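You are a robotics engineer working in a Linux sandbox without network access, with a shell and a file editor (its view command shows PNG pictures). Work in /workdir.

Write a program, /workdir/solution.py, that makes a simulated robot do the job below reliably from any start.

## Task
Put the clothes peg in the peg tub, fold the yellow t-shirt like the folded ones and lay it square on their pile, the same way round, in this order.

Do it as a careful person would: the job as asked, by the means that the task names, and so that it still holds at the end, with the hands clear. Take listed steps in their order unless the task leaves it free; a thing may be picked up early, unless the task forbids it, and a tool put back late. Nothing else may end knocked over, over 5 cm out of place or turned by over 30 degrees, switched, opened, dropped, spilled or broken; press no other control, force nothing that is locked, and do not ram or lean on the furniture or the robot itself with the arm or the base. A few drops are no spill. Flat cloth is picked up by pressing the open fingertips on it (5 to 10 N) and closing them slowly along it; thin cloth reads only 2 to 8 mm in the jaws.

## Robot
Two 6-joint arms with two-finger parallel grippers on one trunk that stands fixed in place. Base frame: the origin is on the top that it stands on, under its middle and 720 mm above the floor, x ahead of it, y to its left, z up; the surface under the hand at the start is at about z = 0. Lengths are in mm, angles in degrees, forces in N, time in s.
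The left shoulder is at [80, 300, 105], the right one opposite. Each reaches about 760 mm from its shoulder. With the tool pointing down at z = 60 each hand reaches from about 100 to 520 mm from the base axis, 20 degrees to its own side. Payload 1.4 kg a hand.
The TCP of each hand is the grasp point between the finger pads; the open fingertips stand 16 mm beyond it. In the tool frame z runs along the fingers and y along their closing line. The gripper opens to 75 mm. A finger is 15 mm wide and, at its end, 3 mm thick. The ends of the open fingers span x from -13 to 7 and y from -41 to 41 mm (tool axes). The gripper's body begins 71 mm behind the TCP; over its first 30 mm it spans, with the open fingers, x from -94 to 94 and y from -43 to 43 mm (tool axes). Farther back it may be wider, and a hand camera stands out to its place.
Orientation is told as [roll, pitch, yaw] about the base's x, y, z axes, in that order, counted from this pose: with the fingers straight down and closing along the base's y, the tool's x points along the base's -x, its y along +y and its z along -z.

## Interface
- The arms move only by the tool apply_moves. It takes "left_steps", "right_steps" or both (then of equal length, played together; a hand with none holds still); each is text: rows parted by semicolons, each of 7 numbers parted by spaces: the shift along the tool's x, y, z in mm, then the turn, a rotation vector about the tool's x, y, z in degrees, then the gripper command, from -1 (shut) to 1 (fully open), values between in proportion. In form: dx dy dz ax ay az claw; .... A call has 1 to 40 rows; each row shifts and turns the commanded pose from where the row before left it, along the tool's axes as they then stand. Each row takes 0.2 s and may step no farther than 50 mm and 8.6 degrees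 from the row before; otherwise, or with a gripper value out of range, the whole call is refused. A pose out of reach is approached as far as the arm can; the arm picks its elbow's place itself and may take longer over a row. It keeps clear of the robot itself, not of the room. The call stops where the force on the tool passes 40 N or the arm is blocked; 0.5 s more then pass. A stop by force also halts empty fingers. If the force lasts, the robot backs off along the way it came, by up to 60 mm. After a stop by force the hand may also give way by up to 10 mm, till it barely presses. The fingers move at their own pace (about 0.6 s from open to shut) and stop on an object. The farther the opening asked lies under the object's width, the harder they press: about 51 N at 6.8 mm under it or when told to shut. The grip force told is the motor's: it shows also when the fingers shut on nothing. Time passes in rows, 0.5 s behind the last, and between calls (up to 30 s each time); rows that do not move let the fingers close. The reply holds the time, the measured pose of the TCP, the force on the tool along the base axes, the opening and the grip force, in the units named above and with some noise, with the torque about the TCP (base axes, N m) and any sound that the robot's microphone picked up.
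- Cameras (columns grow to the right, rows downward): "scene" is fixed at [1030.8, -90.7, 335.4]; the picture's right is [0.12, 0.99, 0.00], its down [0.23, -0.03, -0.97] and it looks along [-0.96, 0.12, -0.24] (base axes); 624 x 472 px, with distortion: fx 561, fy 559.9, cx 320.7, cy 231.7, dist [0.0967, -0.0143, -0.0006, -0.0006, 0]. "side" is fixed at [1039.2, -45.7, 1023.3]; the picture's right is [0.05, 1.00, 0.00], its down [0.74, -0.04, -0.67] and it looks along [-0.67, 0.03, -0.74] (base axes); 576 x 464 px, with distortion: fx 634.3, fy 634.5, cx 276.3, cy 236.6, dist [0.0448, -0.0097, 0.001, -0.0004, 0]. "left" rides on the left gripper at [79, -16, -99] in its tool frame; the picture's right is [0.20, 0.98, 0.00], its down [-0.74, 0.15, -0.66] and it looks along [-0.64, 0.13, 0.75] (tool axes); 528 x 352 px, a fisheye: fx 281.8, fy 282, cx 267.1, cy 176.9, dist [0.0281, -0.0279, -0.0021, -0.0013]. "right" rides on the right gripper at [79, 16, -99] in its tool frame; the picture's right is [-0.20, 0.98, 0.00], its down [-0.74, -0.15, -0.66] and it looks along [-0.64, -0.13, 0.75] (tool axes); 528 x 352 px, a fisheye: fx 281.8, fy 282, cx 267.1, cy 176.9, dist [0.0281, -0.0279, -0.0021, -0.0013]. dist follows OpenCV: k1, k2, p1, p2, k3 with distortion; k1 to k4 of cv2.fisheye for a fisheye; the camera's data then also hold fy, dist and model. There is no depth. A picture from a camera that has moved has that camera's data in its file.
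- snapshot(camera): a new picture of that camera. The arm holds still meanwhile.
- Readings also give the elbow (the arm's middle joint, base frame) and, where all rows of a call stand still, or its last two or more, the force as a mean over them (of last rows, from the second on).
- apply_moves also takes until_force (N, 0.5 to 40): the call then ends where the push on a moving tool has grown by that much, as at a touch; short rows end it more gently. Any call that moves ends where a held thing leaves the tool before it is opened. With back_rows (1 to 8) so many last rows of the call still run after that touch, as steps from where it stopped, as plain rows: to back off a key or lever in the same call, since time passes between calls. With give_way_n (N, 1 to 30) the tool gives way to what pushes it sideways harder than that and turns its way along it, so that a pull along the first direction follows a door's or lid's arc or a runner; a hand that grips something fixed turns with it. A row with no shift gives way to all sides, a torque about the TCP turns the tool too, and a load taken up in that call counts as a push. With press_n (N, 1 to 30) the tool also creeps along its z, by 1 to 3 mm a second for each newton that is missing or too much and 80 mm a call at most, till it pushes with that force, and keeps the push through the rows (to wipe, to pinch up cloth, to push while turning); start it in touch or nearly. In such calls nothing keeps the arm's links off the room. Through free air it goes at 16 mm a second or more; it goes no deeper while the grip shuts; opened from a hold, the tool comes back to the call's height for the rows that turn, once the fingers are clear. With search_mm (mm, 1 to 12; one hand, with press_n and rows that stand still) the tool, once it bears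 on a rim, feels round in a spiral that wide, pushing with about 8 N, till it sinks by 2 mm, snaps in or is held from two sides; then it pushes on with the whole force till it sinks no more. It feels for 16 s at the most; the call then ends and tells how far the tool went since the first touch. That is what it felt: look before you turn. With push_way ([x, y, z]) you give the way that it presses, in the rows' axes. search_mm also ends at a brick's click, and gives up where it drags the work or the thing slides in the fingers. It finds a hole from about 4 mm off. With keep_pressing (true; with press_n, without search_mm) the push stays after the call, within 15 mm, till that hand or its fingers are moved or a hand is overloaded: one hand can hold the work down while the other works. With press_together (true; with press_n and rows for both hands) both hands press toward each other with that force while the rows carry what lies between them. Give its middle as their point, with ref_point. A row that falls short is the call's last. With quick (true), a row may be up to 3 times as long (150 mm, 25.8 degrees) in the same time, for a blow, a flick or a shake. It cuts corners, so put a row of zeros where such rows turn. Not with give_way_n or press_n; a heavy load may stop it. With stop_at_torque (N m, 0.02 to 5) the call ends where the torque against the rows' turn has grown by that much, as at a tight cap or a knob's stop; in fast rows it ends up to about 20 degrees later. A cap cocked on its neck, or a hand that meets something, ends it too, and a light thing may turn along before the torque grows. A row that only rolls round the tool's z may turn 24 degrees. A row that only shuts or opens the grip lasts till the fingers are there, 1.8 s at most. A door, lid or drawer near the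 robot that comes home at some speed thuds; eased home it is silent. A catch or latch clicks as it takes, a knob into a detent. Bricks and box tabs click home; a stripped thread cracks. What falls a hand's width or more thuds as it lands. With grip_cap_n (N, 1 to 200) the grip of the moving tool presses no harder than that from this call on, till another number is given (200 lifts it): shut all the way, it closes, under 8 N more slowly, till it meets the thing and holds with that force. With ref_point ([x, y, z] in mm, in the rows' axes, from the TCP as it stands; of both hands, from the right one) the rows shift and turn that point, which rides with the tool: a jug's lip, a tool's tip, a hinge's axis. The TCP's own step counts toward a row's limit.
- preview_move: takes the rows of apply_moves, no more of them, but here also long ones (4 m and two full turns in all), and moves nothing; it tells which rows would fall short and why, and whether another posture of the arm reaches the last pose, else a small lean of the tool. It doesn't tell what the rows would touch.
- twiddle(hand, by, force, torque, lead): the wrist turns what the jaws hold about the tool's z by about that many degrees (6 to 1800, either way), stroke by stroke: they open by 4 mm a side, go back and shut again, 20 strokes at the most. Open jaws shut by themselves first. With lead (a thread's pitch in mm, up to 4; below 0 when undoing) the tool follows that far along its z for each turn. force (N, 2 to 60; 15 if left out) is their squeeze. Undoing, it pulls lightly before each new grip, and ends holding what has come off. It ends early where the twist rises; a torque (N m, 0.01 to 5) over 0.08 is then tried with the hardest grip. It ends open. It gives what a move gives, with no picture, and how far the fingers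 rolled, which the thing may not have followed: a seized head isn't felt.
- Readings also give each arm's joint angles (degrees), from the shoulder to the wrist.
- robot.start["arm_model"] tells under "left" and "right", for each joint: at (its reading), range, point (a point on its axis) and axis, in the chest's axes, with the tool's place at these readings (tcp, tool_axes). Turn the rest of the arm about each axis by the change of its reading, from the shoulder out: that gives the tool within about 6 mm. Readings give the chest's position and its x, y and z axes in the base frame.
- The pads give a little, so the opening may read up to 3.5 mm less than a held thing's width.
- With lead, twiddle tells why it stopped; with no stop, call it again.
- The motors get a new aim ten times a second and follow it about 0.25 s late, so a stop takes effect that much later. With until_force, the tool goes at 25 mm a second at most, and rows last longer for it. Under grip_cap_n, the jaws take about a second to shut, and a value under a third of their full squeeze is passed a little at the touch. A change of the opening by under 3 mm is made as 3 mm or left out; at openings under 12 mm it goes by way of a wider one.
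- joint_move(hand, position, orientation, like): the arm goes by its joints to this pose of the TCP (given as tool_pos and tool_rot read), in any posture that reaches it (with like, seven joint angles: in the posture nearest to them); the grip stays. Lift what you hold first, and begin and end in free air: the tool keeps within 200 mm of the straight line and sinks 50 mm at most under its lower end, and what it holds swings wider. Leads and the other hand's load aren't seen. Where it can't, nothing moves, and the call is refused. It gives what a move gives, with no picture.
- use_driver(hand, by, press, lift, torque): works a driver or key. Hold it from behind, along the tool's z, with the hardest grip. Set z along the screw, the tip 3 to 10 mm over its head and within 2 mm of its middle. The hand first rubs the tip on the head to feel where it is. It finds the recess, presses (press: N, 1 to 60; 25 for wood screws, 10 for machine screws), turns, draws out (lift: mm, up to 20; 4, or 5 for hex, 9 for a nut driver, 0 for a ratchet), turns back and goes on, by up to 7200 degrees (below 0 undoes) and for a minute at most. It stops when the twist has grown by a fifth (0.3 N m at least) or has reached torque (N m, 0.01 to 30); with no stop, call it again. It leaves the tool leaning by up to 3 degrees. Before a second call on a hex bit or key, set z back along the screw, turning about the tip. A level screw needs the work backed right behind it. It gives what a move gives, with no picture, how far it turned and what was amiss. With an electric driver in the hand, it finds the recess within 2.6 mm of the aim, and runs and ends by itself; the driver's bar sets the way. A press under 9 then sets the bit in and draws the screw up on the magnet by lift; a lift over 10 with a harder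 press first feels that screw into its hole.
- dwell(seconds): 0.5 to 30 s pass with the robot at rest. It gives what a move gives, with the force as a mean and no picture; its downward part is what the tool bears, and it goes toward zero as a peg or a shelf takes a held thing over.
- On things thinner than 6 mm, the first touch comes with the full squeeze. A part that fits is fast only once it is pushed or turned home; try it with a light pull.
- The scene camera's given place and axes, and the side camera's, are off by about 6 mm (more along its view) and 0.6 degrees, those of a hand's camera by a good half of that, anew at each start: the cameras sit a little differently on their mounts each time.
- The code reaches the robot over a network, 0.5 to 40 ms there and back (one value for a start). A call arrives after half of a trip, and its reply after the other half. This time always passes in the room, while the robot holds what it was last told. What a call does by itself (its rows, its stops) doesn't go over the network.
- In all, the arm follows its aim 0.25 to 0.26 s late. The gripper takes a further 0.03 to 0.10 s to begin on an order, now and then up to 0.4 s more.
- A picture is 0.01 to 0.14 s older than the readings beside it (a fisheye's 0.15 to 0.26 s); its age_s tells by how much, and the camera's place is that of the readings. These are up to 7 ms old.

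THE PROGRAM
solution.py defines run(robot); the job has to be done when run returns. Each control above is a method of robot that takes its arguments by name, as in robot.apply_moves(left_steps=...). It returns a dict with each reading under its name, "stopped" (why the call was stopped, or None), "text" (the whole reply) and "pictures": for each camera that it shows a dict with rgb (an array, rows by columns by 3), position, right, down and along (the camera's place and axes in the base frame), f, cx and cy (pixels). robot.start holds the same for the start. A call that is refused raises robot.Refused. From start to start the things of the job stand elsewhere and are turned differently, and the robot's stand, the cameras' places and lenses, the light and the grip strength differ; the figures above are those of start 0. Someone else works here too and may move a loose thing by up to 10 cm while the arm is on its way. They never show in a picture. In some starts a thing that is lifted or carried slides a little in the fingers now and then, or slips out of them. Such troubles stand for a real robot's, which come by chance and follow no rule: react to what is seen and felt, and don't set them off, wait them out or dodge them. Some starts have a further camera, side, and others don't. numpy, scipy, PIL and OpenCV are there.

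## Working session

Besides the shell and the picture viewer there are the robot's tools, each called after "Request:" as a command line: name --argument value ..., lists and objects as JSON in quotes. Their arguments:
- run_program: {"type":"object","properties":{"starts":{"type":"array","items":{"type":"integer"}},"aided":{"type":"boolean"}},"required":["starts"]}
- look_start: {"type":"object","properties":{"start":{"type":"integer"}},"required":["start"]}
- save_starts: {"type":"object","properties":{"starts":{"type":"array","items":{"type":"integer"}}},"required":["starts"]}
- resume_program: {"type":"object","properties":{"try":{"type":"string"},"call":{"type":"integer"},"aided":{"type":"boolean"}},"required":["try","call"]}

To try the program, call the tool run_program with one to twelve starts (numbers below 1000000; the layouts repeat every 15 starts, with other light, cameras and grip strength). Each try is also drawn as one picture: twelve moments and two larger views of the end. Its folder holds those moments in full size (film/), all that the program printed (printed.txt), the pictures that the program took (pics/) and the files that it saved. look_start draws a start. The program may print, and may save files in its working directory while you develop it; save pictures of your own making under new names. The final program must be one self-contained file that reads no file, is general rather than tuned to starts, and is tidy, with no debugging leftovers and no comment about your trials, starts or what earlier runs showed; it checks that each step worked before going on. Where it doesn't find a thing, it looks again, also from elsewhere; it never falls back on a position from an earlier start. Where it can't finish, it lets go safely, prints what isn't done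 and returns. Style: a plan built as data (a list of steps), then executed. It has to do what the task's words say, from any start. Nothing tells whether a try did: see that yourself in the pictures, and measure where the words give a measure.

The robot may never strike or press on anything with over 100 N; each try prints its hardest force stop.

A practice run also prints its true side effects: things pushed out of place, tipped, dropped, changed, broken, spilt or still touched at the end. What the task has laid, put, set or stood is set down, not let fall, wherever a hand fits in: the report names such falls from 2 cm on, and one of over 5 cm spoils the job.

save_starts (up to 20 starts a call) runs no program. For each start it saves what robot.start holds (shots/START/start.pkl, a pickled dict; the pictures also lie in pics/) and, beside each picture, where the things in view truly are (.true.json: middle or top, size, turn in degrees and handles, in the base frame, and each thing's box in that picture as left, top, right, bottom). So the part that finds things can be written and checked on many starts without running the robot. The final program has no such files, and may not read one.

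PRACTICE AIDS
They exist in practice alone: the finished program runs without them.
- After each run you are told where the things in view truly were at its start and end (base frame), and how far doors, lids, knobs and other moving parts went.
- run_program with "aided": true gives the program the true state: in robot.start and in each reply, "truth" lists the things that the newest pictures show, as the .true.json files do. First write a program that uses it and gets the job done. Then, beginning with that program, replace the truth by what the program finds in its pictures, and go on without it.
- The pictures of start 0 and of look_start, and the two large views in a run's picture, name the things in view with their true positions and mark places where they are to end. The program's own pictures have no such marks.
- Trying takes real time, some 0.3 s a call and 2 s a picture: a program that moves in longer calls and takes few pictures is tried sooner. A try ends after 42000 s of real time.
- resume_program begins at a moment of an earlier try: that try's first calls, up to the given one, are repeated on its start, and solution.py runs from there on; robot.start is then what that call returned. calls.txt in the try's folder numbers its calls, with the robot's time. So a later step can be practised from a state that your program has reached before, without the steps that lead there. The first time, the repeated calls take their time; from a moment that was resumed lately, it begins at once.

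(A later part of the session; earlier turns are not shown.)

```bash
cd /workdir && cat dev/src/j_plan.py dev/src/f_job.py
```

```text
# ---------------------------------------------------------------- the plan

def clear_hands(job):
    job.go(**{hand: [Way(joints=LOOK, opening=OPEN)] for hand in HANDS}, **FAST)


@dataclass
class Step:
    """A step raises Trouble where it finds that it hasn't worked; the plan then goes back and tries again."""
    aim: str
    action: object
    tries: int = 3
    back_to: object = None  # the action to go on with after a failure, if not the step's own
    remedy: object = None  # what has to be done before that
    needed: bool = True  # whether the steps after it depend on it


PLAN = [
    Step("find the table", look_round),
    Step("find the pile", find_the_pile, back_to=look_round),
    Step("put the clothes peg in the peg tub", put_peg_in_tub, tries=6),
    Step("set the peg tub aside", make_room, back_to=put_peg_in_tub, needed=False),
    Step("slide the pile out of the way", make_way, tries=2, needed=False),
    Step("spread the t-shirt out", spread_shirt),
    Step("fold the t-shirt's sides in", fold_sides, tries=8, back_to=make_way),
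    Step("draw the collar on to the table", draw_collar_in, tries=6, back_to=fold_sides),
    Step("fold the t-shirt in half", fold_in_half, tries=6, back_to=fold_sides),
    Step("get the t-shirt folded like those on the pile", check_pack, tries=8, back_to=make_way, needed=False),
    Step("bring the pile within reach of both hands", bring_pile, needed=False),
    Step("take up the folded t-shirt", take_pack, tries=8, back_to=check_pack),
    Step("lay the t-shirt on the pile", lay_on_pile, tries=6, back_to=check_pack, remedy=take_off_pile),
    Step("pat the t-shirt smooth", pat_smooth, tries=1, needed=False),
    Step("get the t-shirt square on the pile", check_pile, tries=4, back_to=make_way, remedy=take_off_pile),
]
TIDY_UP = [
    Step("put the pile back", put_pile_back, needed=False),
    Step("put the peg tub back", put_tub_back, tries=4, needed=False),
    Step("take the hands clear", clear_hands),
]


def attempt(job, action):
    """Tells whether an action worked; where it didn't, the hands let go safely."""
    for work in action, Robot.recover:
        try:
            work(job)
            return work is action
        except (Trouble, job.hands.robot.Refused, ValueError, IndexError) as trouble:
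            print(f"Trouble: {trouble}.")
    return False


def execute(job, plan):
    """Works through a plan; gives the aims that it didn't reach."""
    actions, failures, undone, index = [step.action for step in plan], [0] * len(plan), {}, 0
    while index < len(plan):
        step = plan[index]
        undone.pop(index, None)
        if attempt(job, step.action):
            index += 1
            continue
        failures[index] += 1
        if failures[index] < step.tries:
            if step.remedy:
                attempt(job, step.remedy)
            index = actions.index(step.back_to or step.action)
        elif step.needed:
            undone.update({later: plan[later].aim for later in range(index, len(plan))})
            break
        else:
            undone[index] = step.aim
            index += 1
    return list(undone.values())


def run(robot):
    job = Robot(robot)
    undone = execute(job, PLAN) + execute(job, TIDY_UP)
    print("Not done: " + "; ".join(undone) + "." if undone else "The job is done.")


# ---------------------------------------------------------------- the job

SIDE = dict(left=1, right=-1)
# Joint readings, alike for both arms.
LOOK = np.array([-15, -12, 93, 74, 31, 78.0])
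ASIDE = np.array([-40, -20, 70, 70, 90, 0.0])
SURVEY = ([-4, 13, 39, 36, 34, -103], [20, 28, 30, 80, 94, -107], [17, 10, 79, 83, 99, -88], [60, -29, 120, 72, 146, -109],
          [52, -36, 84, 59, 124, 110], [-55, -32, 74, 82, 91, 106], [-4, 30, 65, 81, 49, 96], LOOK)
FAST = dict(quick=True, speed=500)
BRISK = dict(quick=True, speed=300)
BED = Box(np.array([55.0, 0.0]), 0.0, np.zeros(2))  # where the shirt is spread: a frame at its hem
HELD, FIRM = 0.25, 1.75  # mm between the jaws that tell of cloth, and of a whole ridge of it


@dataclass
class Kind:
    """How a loose thing is told in the pictures."""
    name: str
    find: object
    colour: tuple
    level: float


PEG = Kind("clothes peg", find_peg, RED, PEG_HEIGHT / 2)
TUB = Kind("peg tub", find_tub, GREEN, TUB_HEIGHT)


@dataclass
class Nip:
    """A pinch at an edge: one finger stands on the cloth, the other sweeps the edge up to it."""
    edge: np.ndarray
    inward: float
    heading: float  # of the ridge between the jaws, at right angles to `inward`
    depth: float = 26.0
    thick: float = 3.0
    level: float = 0.0  # of what the cloth lies on
    swing: float = 0.0  # how much farther the hand leans out as it shuts, to leave room for the other one

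    @property
    def opening(self):
        return self.depth + 14


class Robot:
    """What the hands can do, and what they have seen."""

    def __init__(self, robot):
        self.hands = Hands(robot)
        self.pictures = []
        self.table = self.pile = self.pile_home = self.tub = self.tub_home = None
        self.pile_top = 0.0  # without the shirt
        self.lays = 0  # how often the shirt has been taken up to spread it
        self.shirt = None  # the spread shirt: a frame at its hem
        self.slack = 0.0  # how much of its length lies in a loose wave
        self.pack = None  # the folded shirt on the table
        self.under = 0.0  # the length of its lower half
        self.packs = 0  # how often it has been folded
        self.grips = None  # where on it the hands hold it
        self.deeper = None  # how much farther in each hand has to take it
        self.badge = self.print_at = BADGE  # where the print lies on top of the pile, and on the folded shirt

    def go(self, holding=(), **options):
        """Moves the hands named in the options; those in `holding` have to hold cloth after it."""
        ways = {hand: options.pop(hand) for hand in HANDS if hand in options}
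        if not self.hands.move(ways, **options):
            near = all(last.tip is not None and norm(self.hands.tip(hand) - last.tip) < 30 for hand, (*_, last) in ways.items())
            if self.hands.reading["stopped"] or not near:
                raise Trouble(f"a move was cut short ({self.hands.reading['stopped'] or 'out of reach'})")
        if options.get("fine") and not options.get("touching"):
            for hand, listed in ways.items():
                if self.hands.tip(hand)[2] > listed[-1].tip[2] + 12:
                    raise Trouble(f"something is in the way of the {hand} hand")
        for hand in holding:
            if self.hands.opening(hand) < HELD:
                raise Trouble(f"the {hand} hand holds no cloth")

    def go_both(self, pairs, **options):
        self.go(**dict(zip(HANDS, zip(*pairs))), **options)

    def view(self, hand, spot, height, offset=(0.0, 0.0), opening=None):
        joints = self.hands.vantage(hand, spot, height, self.table, offset,
                                    self.hands.aperture[hand] if opening is None else opening)
        self.go(**{hand: [Way(joints=joints, opening=opening)]}, rest=1, **FAST)
        return self.hands.picture(hand)

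    def overlook(self):
        self.go(**{hand: [Way(joints=LOOK, opening=OPEN)] for hand in HANDS}, rest=1, **FAST)
        return [self.hands.picture(hand) for hand in HANDS]

    def cloth(self, z=3.0):
        """The shirt's silhouette; where the usual look doesn't show it, the hands look at the table's ends."""
        pictures = self.overlook()
        for hand, side in SIDE.items():
            if not silhouettes(pictures, self.table, self.pile, z)[0]:
                pictures += [self.view(hand, np.array([300, side * 380, 0]), 450)]
        return Cloth(pictures, self.table, self.pile, z)

    def clearance(self, xy):
        """How much room the tub and the pile leave to the fingers."""
        return np.minimum(self.tub.outside(xy), self.pile.outside(xy) + 10)

    def stance(self, hand, nip):
        """The heading, tilt and lean for a nip that the arm reaches with its elbow well bent and its wrist ahead of the robot."""
        arm, side = self.hands.arms[hand], np.sign(wrap(nip.inward - nip.heading))
        turned, tilt, off = (a.ravel() for a in np.meshgrid(np.r_[-60:61:5.0], np.r_[-20:56:2.5], np.r_[-6:25:3.0]))
        lean = bearing([nip.opening, nip.thick]) + off
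        tools = tool_axes(nip.heading + turned, tilt, side * lean)
        cost = np.abs(turned) + turned ** 2 / 40 + 0.4 * np.abs(tilt) + np.maximum(2.5 * off, -4 * off)
        for z in 0, 70:
            tcps = at_height(nip.edge, nip.level + z) - tools @ TIP
            joints, margin = arm.inverse(tcps, tools)
            cost += 30 * np.maximum(MARGIN + 2 - margin, 0) + 4 * np.maximum(42 - joints[:, 2] - arm.crook, 0)
            cost += np.maximum(arm.base[0] + 30 - (tcps - tools @ arm.hand)[:, 0], 0)
        best = cost.argmin()
        return nip.heading + turned[best], tilt[best], side * lean[best]

    def nip(self, force=7.0, **nips):
        """Takes hold of the cloth's edge with one hand or both; gives each hand's heading and tilt."""
        if any(self.clearance(nip.edge) < 35 for nip in nips.values() if not nip.level):
            raise Trouble("the cloth lies too close to the tub or the pile")
        stances = {hand: self.stance(hand, nip) for hand, nip in nips.items()}

        def ways(*stages):
            listed = {}
            for hand, nip in nips.items():
                (heading, tilt, lean), side = stances[hand], np.sign(wrap(nip.inward - nip.heading))
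                listed[hand] = []
                for z, opening, more in stages:
                    tool, opening = tool_axes(heading, tilt, lean + side * nip.swing * bool(opening)), opening or nip.opening
                    xy = nip.edge + unit(heading + side * 90) * (nip.depth - opening / 2 - 2)
                    listed[hand].append(Way(at_height(xy, nip.level + z + dip(tool, opening)), tool, opening, **more))
            return listed

        z, sweep = -1, int(np.ceil(max(nip.opening for nip in nips.values()) / 17))
        self.go(**ways((120, None, {}), (75, None, {})), **FAST)
        self.go(**ways((38, None, {})))
        for enough in FIRM, FIRM, HELD:
            self.go(**ways((15, None, {})), fine=True)
            swept = self.hands.move(ways((z + 2, None, dict(press=force - 1, rows=2)), (z, 12, dict(press=force, rows=sweep)),
                                         (z - 1, 4, dict(press=force))), fine=True, touching=True)
            nips = {hand: replace(nip, edge=nip.edge + 12 * swept * unit(nip.inward))
                    for hand, nip in nips.items() if not (swept and self.hands.opening(hand) > enough)}
            if not nips:
                return {hand: stance[:2] for hand, stance in stances.items()}
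            z += -3 if swept else 3
            self.go(**{hand: [self.hands.shifted(hand, [0, 0, 6], opening=max(30, self.hands.opening(hand)), rows=2), listed[0]]
                       for hand, listed in ways((35, None, {})).items()}, speed=150)
        raise Trouble(f"the {min(nips)} hand caught no cloth")

    def let_go(self, hands=HANDS, away=(0.0, 0.0), opening=32.0, up=90.0):
        self.go(**{hand: [Way(opening=opening), self.hands.shifted(hand, at_height(np.multiply(away, [1, SIDE[hand]]), up))]
                   for hand in hands}, **BRISK)

    def recover(self):
        """Sets down on the table whatever the hands still hold, lets go and lifts them clear."""
        hands, ways = self.hands, {}
        for hand in HANDS:
            tip = hands.tip(hand)
            if HELD < hands.opening(hand) < 30 and tip[2] > 45 and self.pile:
                xy = np.array([np.clip(tip[0], 240, 360), np.clip(tip[1], -200, min(200, pile_edge(self) - 120))])
                ways[hand] = [hands.aloft(hand, xy, z, 0) for z in (max(tip[2], 140), 45)]
        if ways:
            hands.move(ways, **BRISK)
        for hand in HANDS:
            up, opened = max(0, 150 - hands.tip(hand)[2]), Way(opening=max(45, hands.opening(hand)))
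            for aside in (0, 0), (15, SIDE[hand] * 35), (70, 0), (0, -SIDE[hand] * 50):  # close to its own body, an arm can't rise
                if hands.move({hand: [opened, *(hands.shifted(hand, [*aside, z]) for z in (min(up, 5), up))]}, grip_cap_n=200):
                    break


def look_round(job):
    """Checks the arms against their cameras and finds the table."""
    hands, pictures = job.hands, []
    job.go(**{hand: [hands.shifted(hand, [0, 0, 130])] for hand in HANDS})
    for joints in SURVEY:
        job.go(left=[Way(joints=joints)], right=[Way(joints=joints)], rest=2, **FAST)
        pictures += [hands.picture(hand) for hand in HANDS]
    calibrate(hands.arms, pictures)
    job.table = find_table(pictures)
    job.pictures = pictures


def look_at_pile(job, rough):
    """Whether a closer look shows a rectangle with a print there; that is the top of the pile."""
    spot = at_height(rough.middle, rough.top)
    pictures = [job.view("left", spot, 380, offset) for offset in ((90, -150), (0, 0))]
    calibrate(job.hands.arms, job.pictures + pictures)
    for pile, fill in find_piles(pictures, job.table, level_of(pictures, rough)):
        badge = find_badge(pile.outside(GRID) < -25, coloured(pictures[1:], YELLOW, pile.top)[1])
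        if fill > 0.76 and norm(pile.middle - rough.middle) < 130 and badge is not None and norm(pile.local(badge) - BADGE) < 40:
            job.pile, job.pile_top = pile, pile.top
            return True
    return False


def find_the_pile(job):
    for rough, _ in find_piles(job.pictures, job.table, 40.0):
        if look_at_pile(job, rough):
            job.go(left=[Way(joints=LOOK)], **FAST)
            return
    raise Trouble("the pile of folded t-shirts isn't to be seen")


def spot(job, kind, rough):
    """Looks at a thing from above, first where it is thought to be, then over the rest of the table."""
    spots = [] if rough is None else [(rough.middle, 280)]
    for xy, height in spots + [((300, y), 450) for y in (-200, -400, 0)]:
        found = kind.find([job.view("right", at_height(xy, 0), height)], job.table)
        if found and norm(found.middle - xy) > 45:
            found = kind.find([job.view("right", at_height(found.middle, 0), 280)], job.table)
        if found:
            return found
    raise Trouble(f"the {kind.name} isn't to be seen")


def hover(job, kind, thing, ways):
    """Brings the right hand over a thing, and follows it if it has been moved meanwhile; gives its place."""
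    for _ in range(4):
        job.go(right=ways(thing), rest=1, **FAST)
        if lies_in(job.hands.picture("right"), job.table, thing, kind.colour, kind.level):
            return thing
        thing = spot(job, kind, thing)
    raise Trouble(f"the {kind.name} isn't where it was seen")


def handy(job, hand, xy, heading, period):
    """The heading, of those that are as good, that suits the wrist best."""
    azimuth = job.hands.arms[hand].azimuth(xy)
    return azimuth + wrap(heading - azimuth, period)


def peg_in_tub(job, rough):
    """Finds the tub anew, and tells whether the peg lies in it."""
    job.tub = spot(job, TUB, rough)
    return lies_in(job.hands.picture("right"), job.table, replace(job.tub, size=job.tub.size - 20), RED, PEG.level)


def put_peg_in_tub(job):
    hands = job.hands

    def over(box, period, z, opening=None):
        tool = tool_axes(handy(job, "right", box.middle, box.heading, period))
        tool = hands.arms["right"].within_reach(at_height(box.middle, 60), tool)[1]
        return Way(at_height(box.middle, z + dip(tool, 45)), tool, opening)

    job.go(right=[Way(opening=OPEN)], grip_cap_n=200)
    if peg_in_tub(job, job.tub or find_tub(job.pictures, job.table)):
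        return
    peg = spot(job, PEG, find_peg(job.pictures, job.table))
    peg = hover(job, PEG, peg, lambda peg: [over(peg, 180, z, 60) for z in (130, 65)])
    job.go(right=[over(peg, 180, 35)])
    job.go(right=[over(peg, 180, 3)], fine=True, speed=120)
    job.go(right=[Way(opening=0)], grip_cap_n=15, touching=True)
    job.go(right=[hands.shifted("right", [0, 0, 110])])
    tub = hover(job, TUB, spot(job, TUB, job.tub), lambda tub: [over(tub, 90, 120)])
    if hands.opening("right") < 4:
        raise Trouble("the clothes peg isn't in the hand")
    job.go(right=[over(tub, 90, 75)])
    job.go(right=[over(tub, 90, 8)], fine=True, speed=120)
    job.go(right=[Way(opening=42), over(tub, 90, 110), Way(opening=OPEN)], grip_cap_n=200)
    if not peg_in_tub(job, tub):
        raise Trouble("the clothes peg isn't in the tub")


def carry_tub(job, goal):
    """Carries the tub by a wall, and sets it down on a goal."""
    hands, hand, tub = job.hands, "right", job.tub
    goal, arm = goal.facing(tub.heading), hands.arms[hand]

    def grip(box, wall, flip, z, **more):
        return way(box.middle + (tub.size.mean() / 2 - 2) * unit(box.heading + wall), z, box.heading + wall + flip, **more)

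    def ease(choice):
        ways = [grip(box, *choice, 45) for box in (tub, goal)]
        joints, margin = arm.inverse(np.array([w.tip - w.tool @ TIP for w in ways]), np.array([w.tool for w in ways]))
        return min(margin.min(), 25) - np.abs(joints[:, 5]).max() / 20

    choice = max(((wall, flip) for wall in (0, 90, 180, 270) for flip in (90, -90)), key=ease)
    tub = hover(job, TUB, tub, lambda found: [grip(found.facing(tub.heading), *choice, 125, opening=36)]).facing(tub.heading)
    job.tub_home = job.tub_home or tub
    job.go(**{hand: [grip(tub, *choice, 75)]})
    job.go(**{hand: [grip(tub, *choice, 28)]}, fine=True, speed=120)
    job.go(**{hand: [Way(opening=0)]}, grip_cap_n=25, touching=True)
    if hands.opening(hand) < HELD:
        raise Trouble("the peg tub isn't in the hand")
    job.go(**{hand: [grip(tub, *choice, 42), grip(goal, *choice, 42)]}, speed=150)
    job.go(**{hand: [grip(goal, *choice, 27)]}, speed=80, fine=True, touching=True)
    job.go(**{hand: [Way(opening=30), grip(goal, *choice, 130), Way(opening=OPEN)]}, grip_cap_n=200)
    if not peg_in_tub(job, goal):
        raise Trouble("the clothes peg isn't in the tub")
    if norm(job.tub.middle - goal.middle) > 20 or abs(wrap(job.tub.heading - goal.heading, 90)) > 15:
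        raise Trouble("the peg tub doesn't stand where it should")


def make_room(job):
    """Sets the tub aside, in the table's front right corner."""
    corner = replace(job.table, middle=job.table.corners(-62)[1])
    if norm(job.tub.middle - corner.middle) > 25:
        carry_tub(job, corner)


def put_tub_back(job):
    if job.tub_home:
        job.tub = spot(job, TUB, job.tub)
        if norm(job.tub.middle - job.tub_home.middle) > 15 or abs(wrap(job.tub.heading - job.tub_home.heading, 90)) > 10:
            carry_tub(job, job.tub_home)
```

```bash
cd /workdir && cat dev/src/g_spread.py dev/src/h_fold.py
```

```text
# ---------------------------------------------------------------- spreading the shirt

HELD_AT = 25.0  # from the hem to where a nip at its corner holds
ALOFT = 295.0, 420.0  # where the shirt is held up by two ends: along the bed, and how high
MOST_LAYS = 45
COLUMN = 146.0  # how far the fingertips keep from the axis of their arm's column
CREASE, HEM_CREASE = 94.0, 105.0  # from the middle line to where the sleeves and the hem's corners are folded in


def front(job, y=0.0):
    """The x of the table's front edge."""
    return np.interp(y, *job.table.corners()[1:3].T[::-1])


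def table_end(job, frame, across=0.0):
    """How far along a frame the table reaches."""
    x, y = frame.point(0, across)
    return (front(job, y) - x) / unit(frame.heading)[0]


def pile_edge(job):
    """The y at which the pile begins."""
    return job.pile.corners()[:, 1].min()


def other(hand):
    return HANDS[1 - HANDS.index(hand)]


def cramped(job, xy):
    """By how much the tub, the pile, the robot's columns and the table's edge leave too little room for a nip at some points."""
    to_arms = np.min([np.linalg.norm(xy - arm.base, axis=1) for arm in job.hands.arms.values()], 0)
    return np.maximum([45 - job.clearance(xy), COLUMN + 14 - to_arms, COLUMN + 24 - np.linalg.norm(xy, axis=1),
                       xy[:, 0] + 25 - front(job, xy[:, 1])], 0).sum(0)


def corner_nip(job, hand, cloth, corner, depth=38.0, thick=3.0):
    corner = cloth.rim[(np.linalg.norm(cloth.rim - corner, axis=1) + 10 * cramped(job, cloth.rim)).argmin()]
    inward = bearing(cloth.around(corner, 55) - corner)
    return Nip(corner, inward, handy(job, hand, corner, inward + 90, 180), depth, thick)


def take_up(job, **nips):
    """Nips the shirt and lifts it a little."""
    hands, stances = job.hands, job.nip(**nips)
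    job.go(**{hand: [hands.aloft(hand, hands.tip(hand), 120, stances[hand][0])] for hand in nips}, holding=nips, **BRISK)


def fetch_corner(job, hand, cloth, corner):
    """One hand draws a corner to where the other one reaches it."""
    hands, goal = job.hands, np.array([min(390, front(job) - 70), -SIDE[hand] * 60])
    take_up(job, **{hand: corner_nip(job, hand, cloth, corner)})
    path = (goal + [-30, SIDE[hand] * 110], 170), (goal, 20)
    job.go(**{hand: [hands.aloft(hand, xy, z, hands.heading(hand)) for xy, z in path]}, holding=[hand], **BRISK)
    job.let_go([hand], away=(0, -20), opening=45)
    cloth = job.cloth()
    tips = cloth.tips()
    return cloth, tips[np.linalg.norm(tips - goal, axis=1).argmin()]


def take_far_end(job, holder):
    """One hand draws the shirt out into a band; the other one takes the band's end."""
    hands, side, taker = job.hands, SIDE[holder], other(holder)
    x, first = min(310, front(job) - 140), min(-side * 130, pile_edge(job) - 110)
    last = min(290, pile_edge(job)) if side > 0 else first - 390
    path = (first + side * 70, 380), (first, 590), (first + side * 80, 520), (last, 600 - 0.9 * abs(last - first))
    job.go(**{holder: [hands.aloft(holder, (x, y), z, -side * 30) for y, z in path]}, holding=[holder], **BRISK)
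    pictures = []
    for y in first + side * np.array([50, 220]):
        pictures.append(job.view(taker, np.array([x, y, 0]), 380, (0, -side * 50)))
        if patches(coloured(pictures, YELLOW, 3.0, job.pile)[0], 15000):
            break
    band = Cloth(pictures, job.table, job.pile)
    nip = corner_nip(job, taker, band, band.outermost(-side * 115), 30)
    room = min(190 - norm(nip.edge - hands.tip(holder)[:2]), 110)
    if room > 0:
        job.go(**{holder: [hands.shifted(holder, [0, side * room, -room])]}, holding=[holder])
    take_up(job, **{taker: nip})


def level_pair(job, frame, along, z, span, turned=0.0):
    """Waypoints for both hands abreast; a hand that passes its arm's column keeps clear of it."""
    pair = []
    for hand, side in SIDE.items():
        ahead, beside = frame.local(job.hands.arms[hand].base) - [along, 0]
        out = min(span / 2, side * beside - np.sqrt(COLUMN ** 2 - ahead ** 2)) if abs(ahead) < COLUMN else span / 2
        pair.append(job.hands.aloft(hand, frame.point(along, side * out), z, frame.heading - side * turned))
    return pair


def stretch(job, frame, along, z, turned, step, give):
    """Draws the hands apart till the cloth holds them back; gives the span at which it is just taut."""
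    hands = job.hands
    span = min(norm(hands.tip("left") - hands.tip("right")), 440)
    job.go_both([level_pair(job, frame, 330, 320, span - 20, turned), level_pair(job, frame, along, z, span - 10, turned)],
                holding=HANDS, **BRISK)
    for span in np.r_[span + step:640:step]:
        job.go_both([level_pair(job, frame, along, z, span, turned)], holding=HANDS, touching=True, speed=150)
        got = norm(hands.tip("left") - hands.tip("right"))
        if span - got > give:
            break
    return got - give / 3


def brink(job, frame):
    """How far along a frame the shirt hangs clear of the table."""
    return min(500, table_end(job, frame) + 20)


def draw_on(job, frame, span, length, end, far, turns, dragged):
    """Hangs the shirt beyond the table's front edge and draws it on, till the hands are at `end` along the frame.

    Its lower end, `length` under the hands, is dragged some way and comes to lie at `far`."""
    start = brink(job, frame)
    alongs = np.linspace(start - 100, end, 7)
    path = [(start, length + 55), (start, start + length - far - dragged),
            *zip(alongs, np.maximum(alongs + length - far - (dragged - 25) * np.linspace(0.8, 0, 7), 14)), (end, 14)]
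    job.go_both([level_pair(job, frame, along, z, span, np.interp(along, [end + 85, start], turns[::-1])) for along, z in path],
                holding=HANDS, quick=True, speed=220)


def ends_frame(job):
    """The line on which a shirt that is held by two ends clears the pile."""
    return replace(BED, middle=BED.point(0, min(25, pile_edge(job) - 305)))


def span_of_ends(job):
    return stretch(job, ends_frame(job), *ALOFT, 0, 30, 26)


def lay_by_ends(job, span, holder):
    """Lays down the shirt that hangs by two ends; if these lie too close together, `holder` takes another one first.

    All that hangs is drawn out on the table; what the table is too short for comes to lie in waves by the hands."""
    frame, base = ends_frame(job), job.hands.arms["left"].base
    if span < 460:
        job.go(**{holder: [Way(opening=OPEN), Way(), Way(joints=ASIDE)]}, **FAST)
        take_far_end(job, other(holder))
        span = span_of_ends(job)
    length = hanging_length(Picture(job.hands.robot.snapshot(camera="scene")["pictures"]["scene"]), frame, *ALOFT)
    beside_base = min(abs(base[1] - span / 2 - side * frame.middle[1]) for side in (1, -1))
    far, clear = table_end(job, frame) - 85, base[0] - BED.middle[0] + np.sqrt(max(185 ** 2 - beside_base ** 2, 0))
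    draw_on(job, frame, span, length, max(min(clear, far + 200 - length), 15), far, (0, 0), 50)
    job.let_go(away=(-5, 5), opening=36)
    return "ends"


def lay_by_corner(job, holder, nip):
    """One hand takes a corner, the other one the end that then trails."""
    job.go(**{other(holder): [Way(joints=ASIDE)]}, **FAST)
    take_up(job, **{holder: nip})
    take_far_end(job, holder)
    return lay_by_ends(job, span_of_ends(job), holder)


def lay_from_heap(job, cloth, misses):
    """Takes the shirt by a corner on the right, another one after each miss."""
    corner = cloth.outermost(-90 + (0, -40, 40)[misses % 3], 1)
    if job.hands.arms["right"].radius(corner) > 540:
        cloth, corner = fetch_corner(job, "left", cloth, corner)
    return lay_by_corner(job, "right", corner_nip(job, "right", cloth, corner, *((38, 3), (52, 12))[misses % 2]))


def turn_over(job, cloth):
    """The right hand draws its sleeve over to the left, where the left hand takes it."""
    job.go(left=[Way(joints=ASIDE)], **FAST)
    take_up(job, right=corner_nip(job, "right", cloth, cloth.outermost(-90, 1)))
    x, path = min(310, front(job) - 140), ((-150, 380), (-170, 570), (-120, 380), (10, 130), (140, 20))
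    job.go(right=[job.hands.aloft("right", (x, y), z, 30) for y, z in path], holding=["right"], **BRISK)
    job.let_go(["right"], opening=45)
    cloth = job.cloth()
    return lay_by_corner(job, "left", corner_nip(job, "left", cloth, cloth.outermost(90, 1)))


def take_corners(job, cloth, corners):
    """Both hands take a corner each; gives the hand that has the second one."""
    takers = HANDS if corners[0][1] > corners[1][1] else HANDS[::-1]
    take_up(job, **{hand: corner_nip(job, hand, cloth, corners[takers.index(hand)], 34) for hand in HANDS})
    return takers[1]


def lay_by_corners(job, holder):
    """Lays down the shirt that hangs by two corners; their span tells whether they are the hem's."""
    span = span_of_ends(job)
    return lay_by_hem(job) if 285 < span < 365 else lay_by_ends(job, span, holder)


def lay_by_hem(job):
    """Lays down the shirt that hangs by its hem, with the collar away from the robot, and folds the corners in."""
    hands, length = job.hands, LENGTH + 10 - HELD_AT
    span = stretch(job, BED, brink(job, BED), length + 50, 95, 15, 15)
    if span > 360:
        return lay_by_ends(job, span_of_ends(job), "left")
    tuck = np.clip(length - 10 - table_end(job, BED), 0, 23)  # keeps the neck in sight on a short table
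    draw_on(job, BED, span, length, 15, 15 + length - tuck, (95, 150), 110)
    job.shirt, job.slack = replace(BED, middle=(hands.tip("left") + hands.tip("right"))[:2] / 2 - [HELD_AT, 0]), 0.0
    for hand in HANDS:
        turn_in_corner(job, hand, span / 2)
    return "hem"


def turn_in_corner(job, hand, out):
    """A hand takes the corner that it holds over the crease, slantwise, so as not to pull at the sleeve."""
    frame, radius, side = job.shirt, out - HEM_CREASE, SIDE[hand]

    def at(angle, z, beyond=0.0, **more):
        share = angle / 180
        xy = frame.point(HELD_AT + 18 * share, side * (HEM_CREASE + radius * unit(angle)[0] - beyond))
        tool = swung(swung(tool_axes(-side * (150 + 25 * share)), -side * 90, 25 * share), 180, 15 * share)
        return Way(at_height(xy, z), turn_z(frame.heading) @ tool, **more)

    job.go(**{hand: [at(45, 12 + 0.55 * radius), at(90, 12 + 0.85 * radius), at(135, 16 + 0.55 * radius), at(180, 22)]},
           holding=[hand], speed=150)
    job.go(**{hand: [at(180, 20, opening=24), at(180, 24, 8), at(180, 85, 5), way((240, side * 190), 190, -side * 120)]}, **BRISK)


def follow(job, cloth):
    """Brings the shirt's frame up to date by its neck, where that shows about where it should."""
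    frame, collar, misfit = cloth.collar(job.shirt)
    if misfit < 3 and -38 < collar - LENGTH < 28 + job.slack / 2:
        job.shirt = replace(frame, middle=frame.point(collar - LENGTH, 0))


def lies_spread(job, cloth):
    """Whether the shirt lies straight, with its back up, at its full length and width, and with both shoulders out."""
    job.shirt = replace(job.shirt, heading=1.3 * bearing(cloth.middle - job.shirt.middle))
    follow(job, cloth)
    frame = job.shirt
    return cloth.face > 0 and abs(frame.heading) < 8.5 and all(
        side * frame.local(cloth.crossing(frame.point(along, 0), frame.heading + side * 90))[1] > 135
        for along in (min(LENGTH - 70, table_end(job, frame) - 15), LENGTH - 140, LENGTH - 210) for side in (1, -1))


def partners(cloth, otherwise):
    """After a lay by two ends: one of them and a loose corner, which most likely are both the hem's or both the sleeves'.

    A free corner of the hem shows as a point with a straight edge to the nearer end. A free sleeve
    is slim and lies far from the other one, which makes the fuller end. With `otherwise` it gives the less likely pair."""
    ends = [cloth.outermost(toward, 1) for toward in (-100, 100)]
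    line = replace(BED, middle=np.mean(ends, 0), heading=bearing(ends[1] - ends[0]) - 90)
    tips = [tip for tip in cloth.tips() if line.local(tip)[0] > 55 and min(norm(tip - end) for end in ends) > 90]
    if not tips:
        return None
    point = max(tips, key=lambda tip: line.local(tip)[0])
    near, far = sorted(ends, key=lambda end: norm(end - point))
    crooked = np.abs(sample(cloth.depth, np.linspace(point, 0.3 * point + 0.7 * near, 15))).mean()
    like_hem = 230 < norm(near - point) < min(340, norm(far - point) - 40) and crooked < 24 and cloth.filling(point, 100) < 0.31
    if like_hem != otherwise:
        return point, near

    def like_sleeves(pair):
        tip, end = pair
        return norm(tip - end) + 0.7 * line.local(tip)[0] + 800 * cloth.filling(end, 110) - 700 * cloth.filling(tip, 100)

    return max(product(tips, ends), key=like_sleeves)


def next_lay(job, cloth, lays, misses):
    """Takes the shirt up in the way that suits how it lies, and lays it down; tells by what it was held."""
    hem, corners = cloth.hem(), None
    if hem and misses < 2:
        take_corners(job, cloth, hem.point(0, np.array([-0.5, 0.5]) * hem.size[1]))
        return lay_by_hem(job)
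    if lays[-1] == "hem" and cloth.face < 0 and not misses:
        return turn_over(job, cloth)
    if lays[-1] == "hem" and cloth.face > 0:
        corners = [cloth.outermost(toward, 1) for toward in (70, -70)]
    elif lays[-1] == "ends":
        corners = partners(cloth, otherwise=lays[-3:] == ["ends"] * 3 and len(lays) % 2 == 0)
    if corners and misses < 2:
        return lay_by_corners(job, take_corners(job, cloth, corners))
    return lay_from_heap(job, cloth, misses)


def spread_shirt(job):
    """A lay by two ends frees the hem; a lay by the hem spreads the rest."""
    lays, misses, before = ["heap"], 0, None
    while job.lays < MOST_LAYS:
        cloth = job.cloth()
        if misses and (cloth.mask ^ before).sum() > 0.25 * before.sum():
            lays.append("heap")
        if lays[-1] == "hem" and not misses and lies_spread(job, cloth):
            return
        job.lays += 1
        try:
            lays.append(next_lay(job, cloth, lays, misses))
            misses = 0
        except Trouble as trouble:
            print(f"The t-shirt is taken up anew: {trouble}.")
            misses, before = misses + 1, cloth.mask
            job.recover()
    raise Trouble("the t-shirt doesn't lie spread out")


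# ---------------------------------------------------------------- folding

HALF = 240.0  # the length of the folded shirt
# The shoulders' way over the crease, so low that the sleeves can't swing out:
# the angle, the height as a share of the radius, and the tools' lean, roll and tilt.
ARC = (50, 0.3, 42, 62, 25), (95, 0.36, 42, 95, 15), (130, 0.33, 40, 122, 5), (160, 0.2, 38, 143, 0)


def look_at_shirt(job):
    cloth = job.cloth(z=7)
    follow(job, cloth)
    return cloth, job.shirt


def fold_inward(job, hand, nip, shift):
    """Takes an edge over the crease and a little way along the shirt, and wipes it off the fingers."""
    frame, side = job.shirt, SIDE[hand]
    job.go(**{other(hand): [Way(joints=ASIDE)]}, **FAST)
    heading, tilt = job.nip(**{hand: nip})[hand]
    along, out = frame.local(job.hands.tip(hand))
    radius, mirrored = max(side * out - CREASE, 12), 2 * frame.heading - heading

    def at(angle, z, arch=0.0, beyond=0.0, **more):
        share = angle / 180
        xy = frame.point(along + shift * (1 - unit(angle)[0]) / 2, side * (CREASE + radius * unit(angle)[0]))
        tool = tool_axes(heading + (mirrored - heading) * share, tilt, side * 22 * share)
        z += arch * radius + 9 * share + dip(tool, 8)
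        return Way(at_height(xy + beyond * unit(mirrored - side * 90), z), tool, **more)

    job.go(**{hand: [at(45, 8, 0.55), at(90, 8, 0.8), at(135, 8, 0.55), at(180, 12)]}, holding=[hand], quick=True, speed=160)
    job.go(**{hand: [at(180, 7), at(180, 7, 0, 4, opening=14), at(180, 9, 0, 40), at(180, 70, 0, 56)]}, fine=True, speed=150)


def fold_side(job, hand, cloth):
    """Folds in a sleeve, or else what sticks out farthest on its side."""
    frame, side = job.shirt, SIDE[hand]
    along, out = (frame.local(cloth.rim) * [1, side]).T
    widest = out[along > 270].max(initial=0)
    if widest < HALF_WIDTH:
        edge = cloth.rim[(out - cramped(job, cloth.rim)).argmax()]
        return fold_inward(job, hand, Nip(edge, frame.heading - side * 90, frame.heading, 22, 5), 0)
    short = np.maximum(widest - max(0.37 * (widest - HALF_WIDTH), 6) - out, 0)
    edge = cloth.rim[(np.abs(along - 315) + 8 * short + 20 * cramped(job, cloth.rim)).argmin()]
    inward = frame.heading - side * np.clip(-side * wrap(bearing(cloth.around(edge, 60) - edge) - frame.heading), 60, 125)
    return fold_inward(job, hand, Nip(edge, inward, inward + side * 90), min(8, LENGTH - 140 - frame.local(edge)[0]))


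def fold_sides(job):
    """Folds both sides in, till nothing sticks out beyond the creases."""
    for _ in range(6):
        cloth, frame = look_at_shirt(job)
        along, across = frame.local(cloth.rim).T
        if cloth.face < 0 or along.min() > 90 + job.slack or along.max() < min(LENGTH - 45, table_end(job, frame) - 10):
            raise Trouble("the t-shirt no longer lies at its full length")
        wide = [hand for hand, side in SIDE.items() if (side * across - cramped(job, cloth.rim)).max() > CREASE + 26]
        if not wide:
            return
        try:
            fold_side(job, wide[0], cloth)
        except Trouble as trouble:
            print(f"A side is folded anew: {trouble}.")
            job.recover()
    raise Trouble("the t-shirt's sides aren't folded in")


def take_shoulders(job, cloth):
    """Both hands nip the creases by the shoulders, or as near to them as the table reaches."""
    frame = job.shirt

    def crease(side):
        along = min(LENGTH - 30, table_end(job, frame, side * CREASE) - 25)
        edge = cloth.crossing(frame.point(along, 0), frame.heading + side * 90)
        return Nip(edge, frame.heading - side * 122, frame.heading - side * 32, 36, 9)

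    job.nip(**{hand: crease(side) for hand, side in SIDE.items()})


def draw_collar_in(job):
    """Draws a collar that hangs over the table's edge on to the table; the shirt lies in a loose wave behind it."""
    if table_end(job, job.shirt) < LENGTH - 28:
        cloth, frame = look_at_shirt(job)
        take_shoulders(job, cloth)
        by = min(LENGTH - 5 - table_end(job, frame), 83)
        job.go(**{hand: [job.hands.shifted(hand, at_height(-share * by * unit(frame.heading), up))
                         for share, up in ((0.1, 15 + by / 6), (0.8, 15 + by / 4), (1, 14))] for hand in HANDS}, holding=HANDS, speed=130)
        job.shirt, job.slack = replace(frame, middle=frame.point(-by, 0)), job.slack + by
        job.let_go(away=(0, 20), opening=30)


def fold_in_half(job):
    """Both hands draw the shirt out by its shoulders, and take them over to the hem."""
    hands, (cloth, frame) = job.hands, look_at_shirt(job)
    foot = frame.local(cloth.crossing(frame.point(HALF, 0), frame.heading + 180))[0] - job.slack
    lower = np.interp(foot, [5, 45], [HALF - 4, HALF - 22])  # from the hem to the crease, less where the hem is turned up
    take_shoulders(job, cloth)
    tips = np.array([frame.local(hands.tip(hand)) for hand in HANDS])
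    held_at, half = tips[:, 0].mean(), max(np.ptp(tips[:, 1]) / 2 + 6, 72)
    within_reach = [along for along in np.r_[held_at:700:2.0]
                    if all(hands.arms[hand].radius(frame.point(along, side * half)) < 610 for hand, side in SIDE.items())]
    drawn = min(275 - frame.point(lower / 2, 0)[0], max(within_reach, default=held_at) - held_at)
    crease, radius = lower + drawn, held_at - lower

    def pair(angle, z, lean, roll, tilt=0.0, wider=0.0, beyond=0.0):
        left = 1 - angle / 180
        along = crease + radius * unit(angle)[0] + 6 * (1 - left) - beyond
        return tuple(way(frame.point(along + (tip[0] - held_at) * unit(angle)[0], tips[:, 1].mean() * left + side * (half + wider)),
                         z, frame.heading, tilt, -side * lean, side * roll) for tip, side in zip(tips, (1, -1)))

    arc = [pair(angle, 18 + share * radius, *turned) for angle, share, *turned in ARC]
    job.go_both([pair(0, 30, 15, 32, 18, beyond=drawn - 15), pair(8, 40, 22, 34, 32)], holding=HANDS, speed=150)
    job.go_both([*arc, pair(180, 24, 36, 152)], holding=HANDS, quick=True, speed=170)
    job.go_both([(Way(opening=22),) * 2, pair(180, 32, 34, 150, 0, 22), pair(180, 75, 30, 140, 0, 40),
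                 pair(180, 150, 15, 110, 10, 60, -40)], quick=True, speed=200)
    job.pack, job.under = replace(frame, middle=frame.point(crease - HALF / 2, 0)), lower - max(foot, 0)
    job.packs, job.deeper = job.packs + 1, dict.fromkeys(HANDS, 0.0)
```

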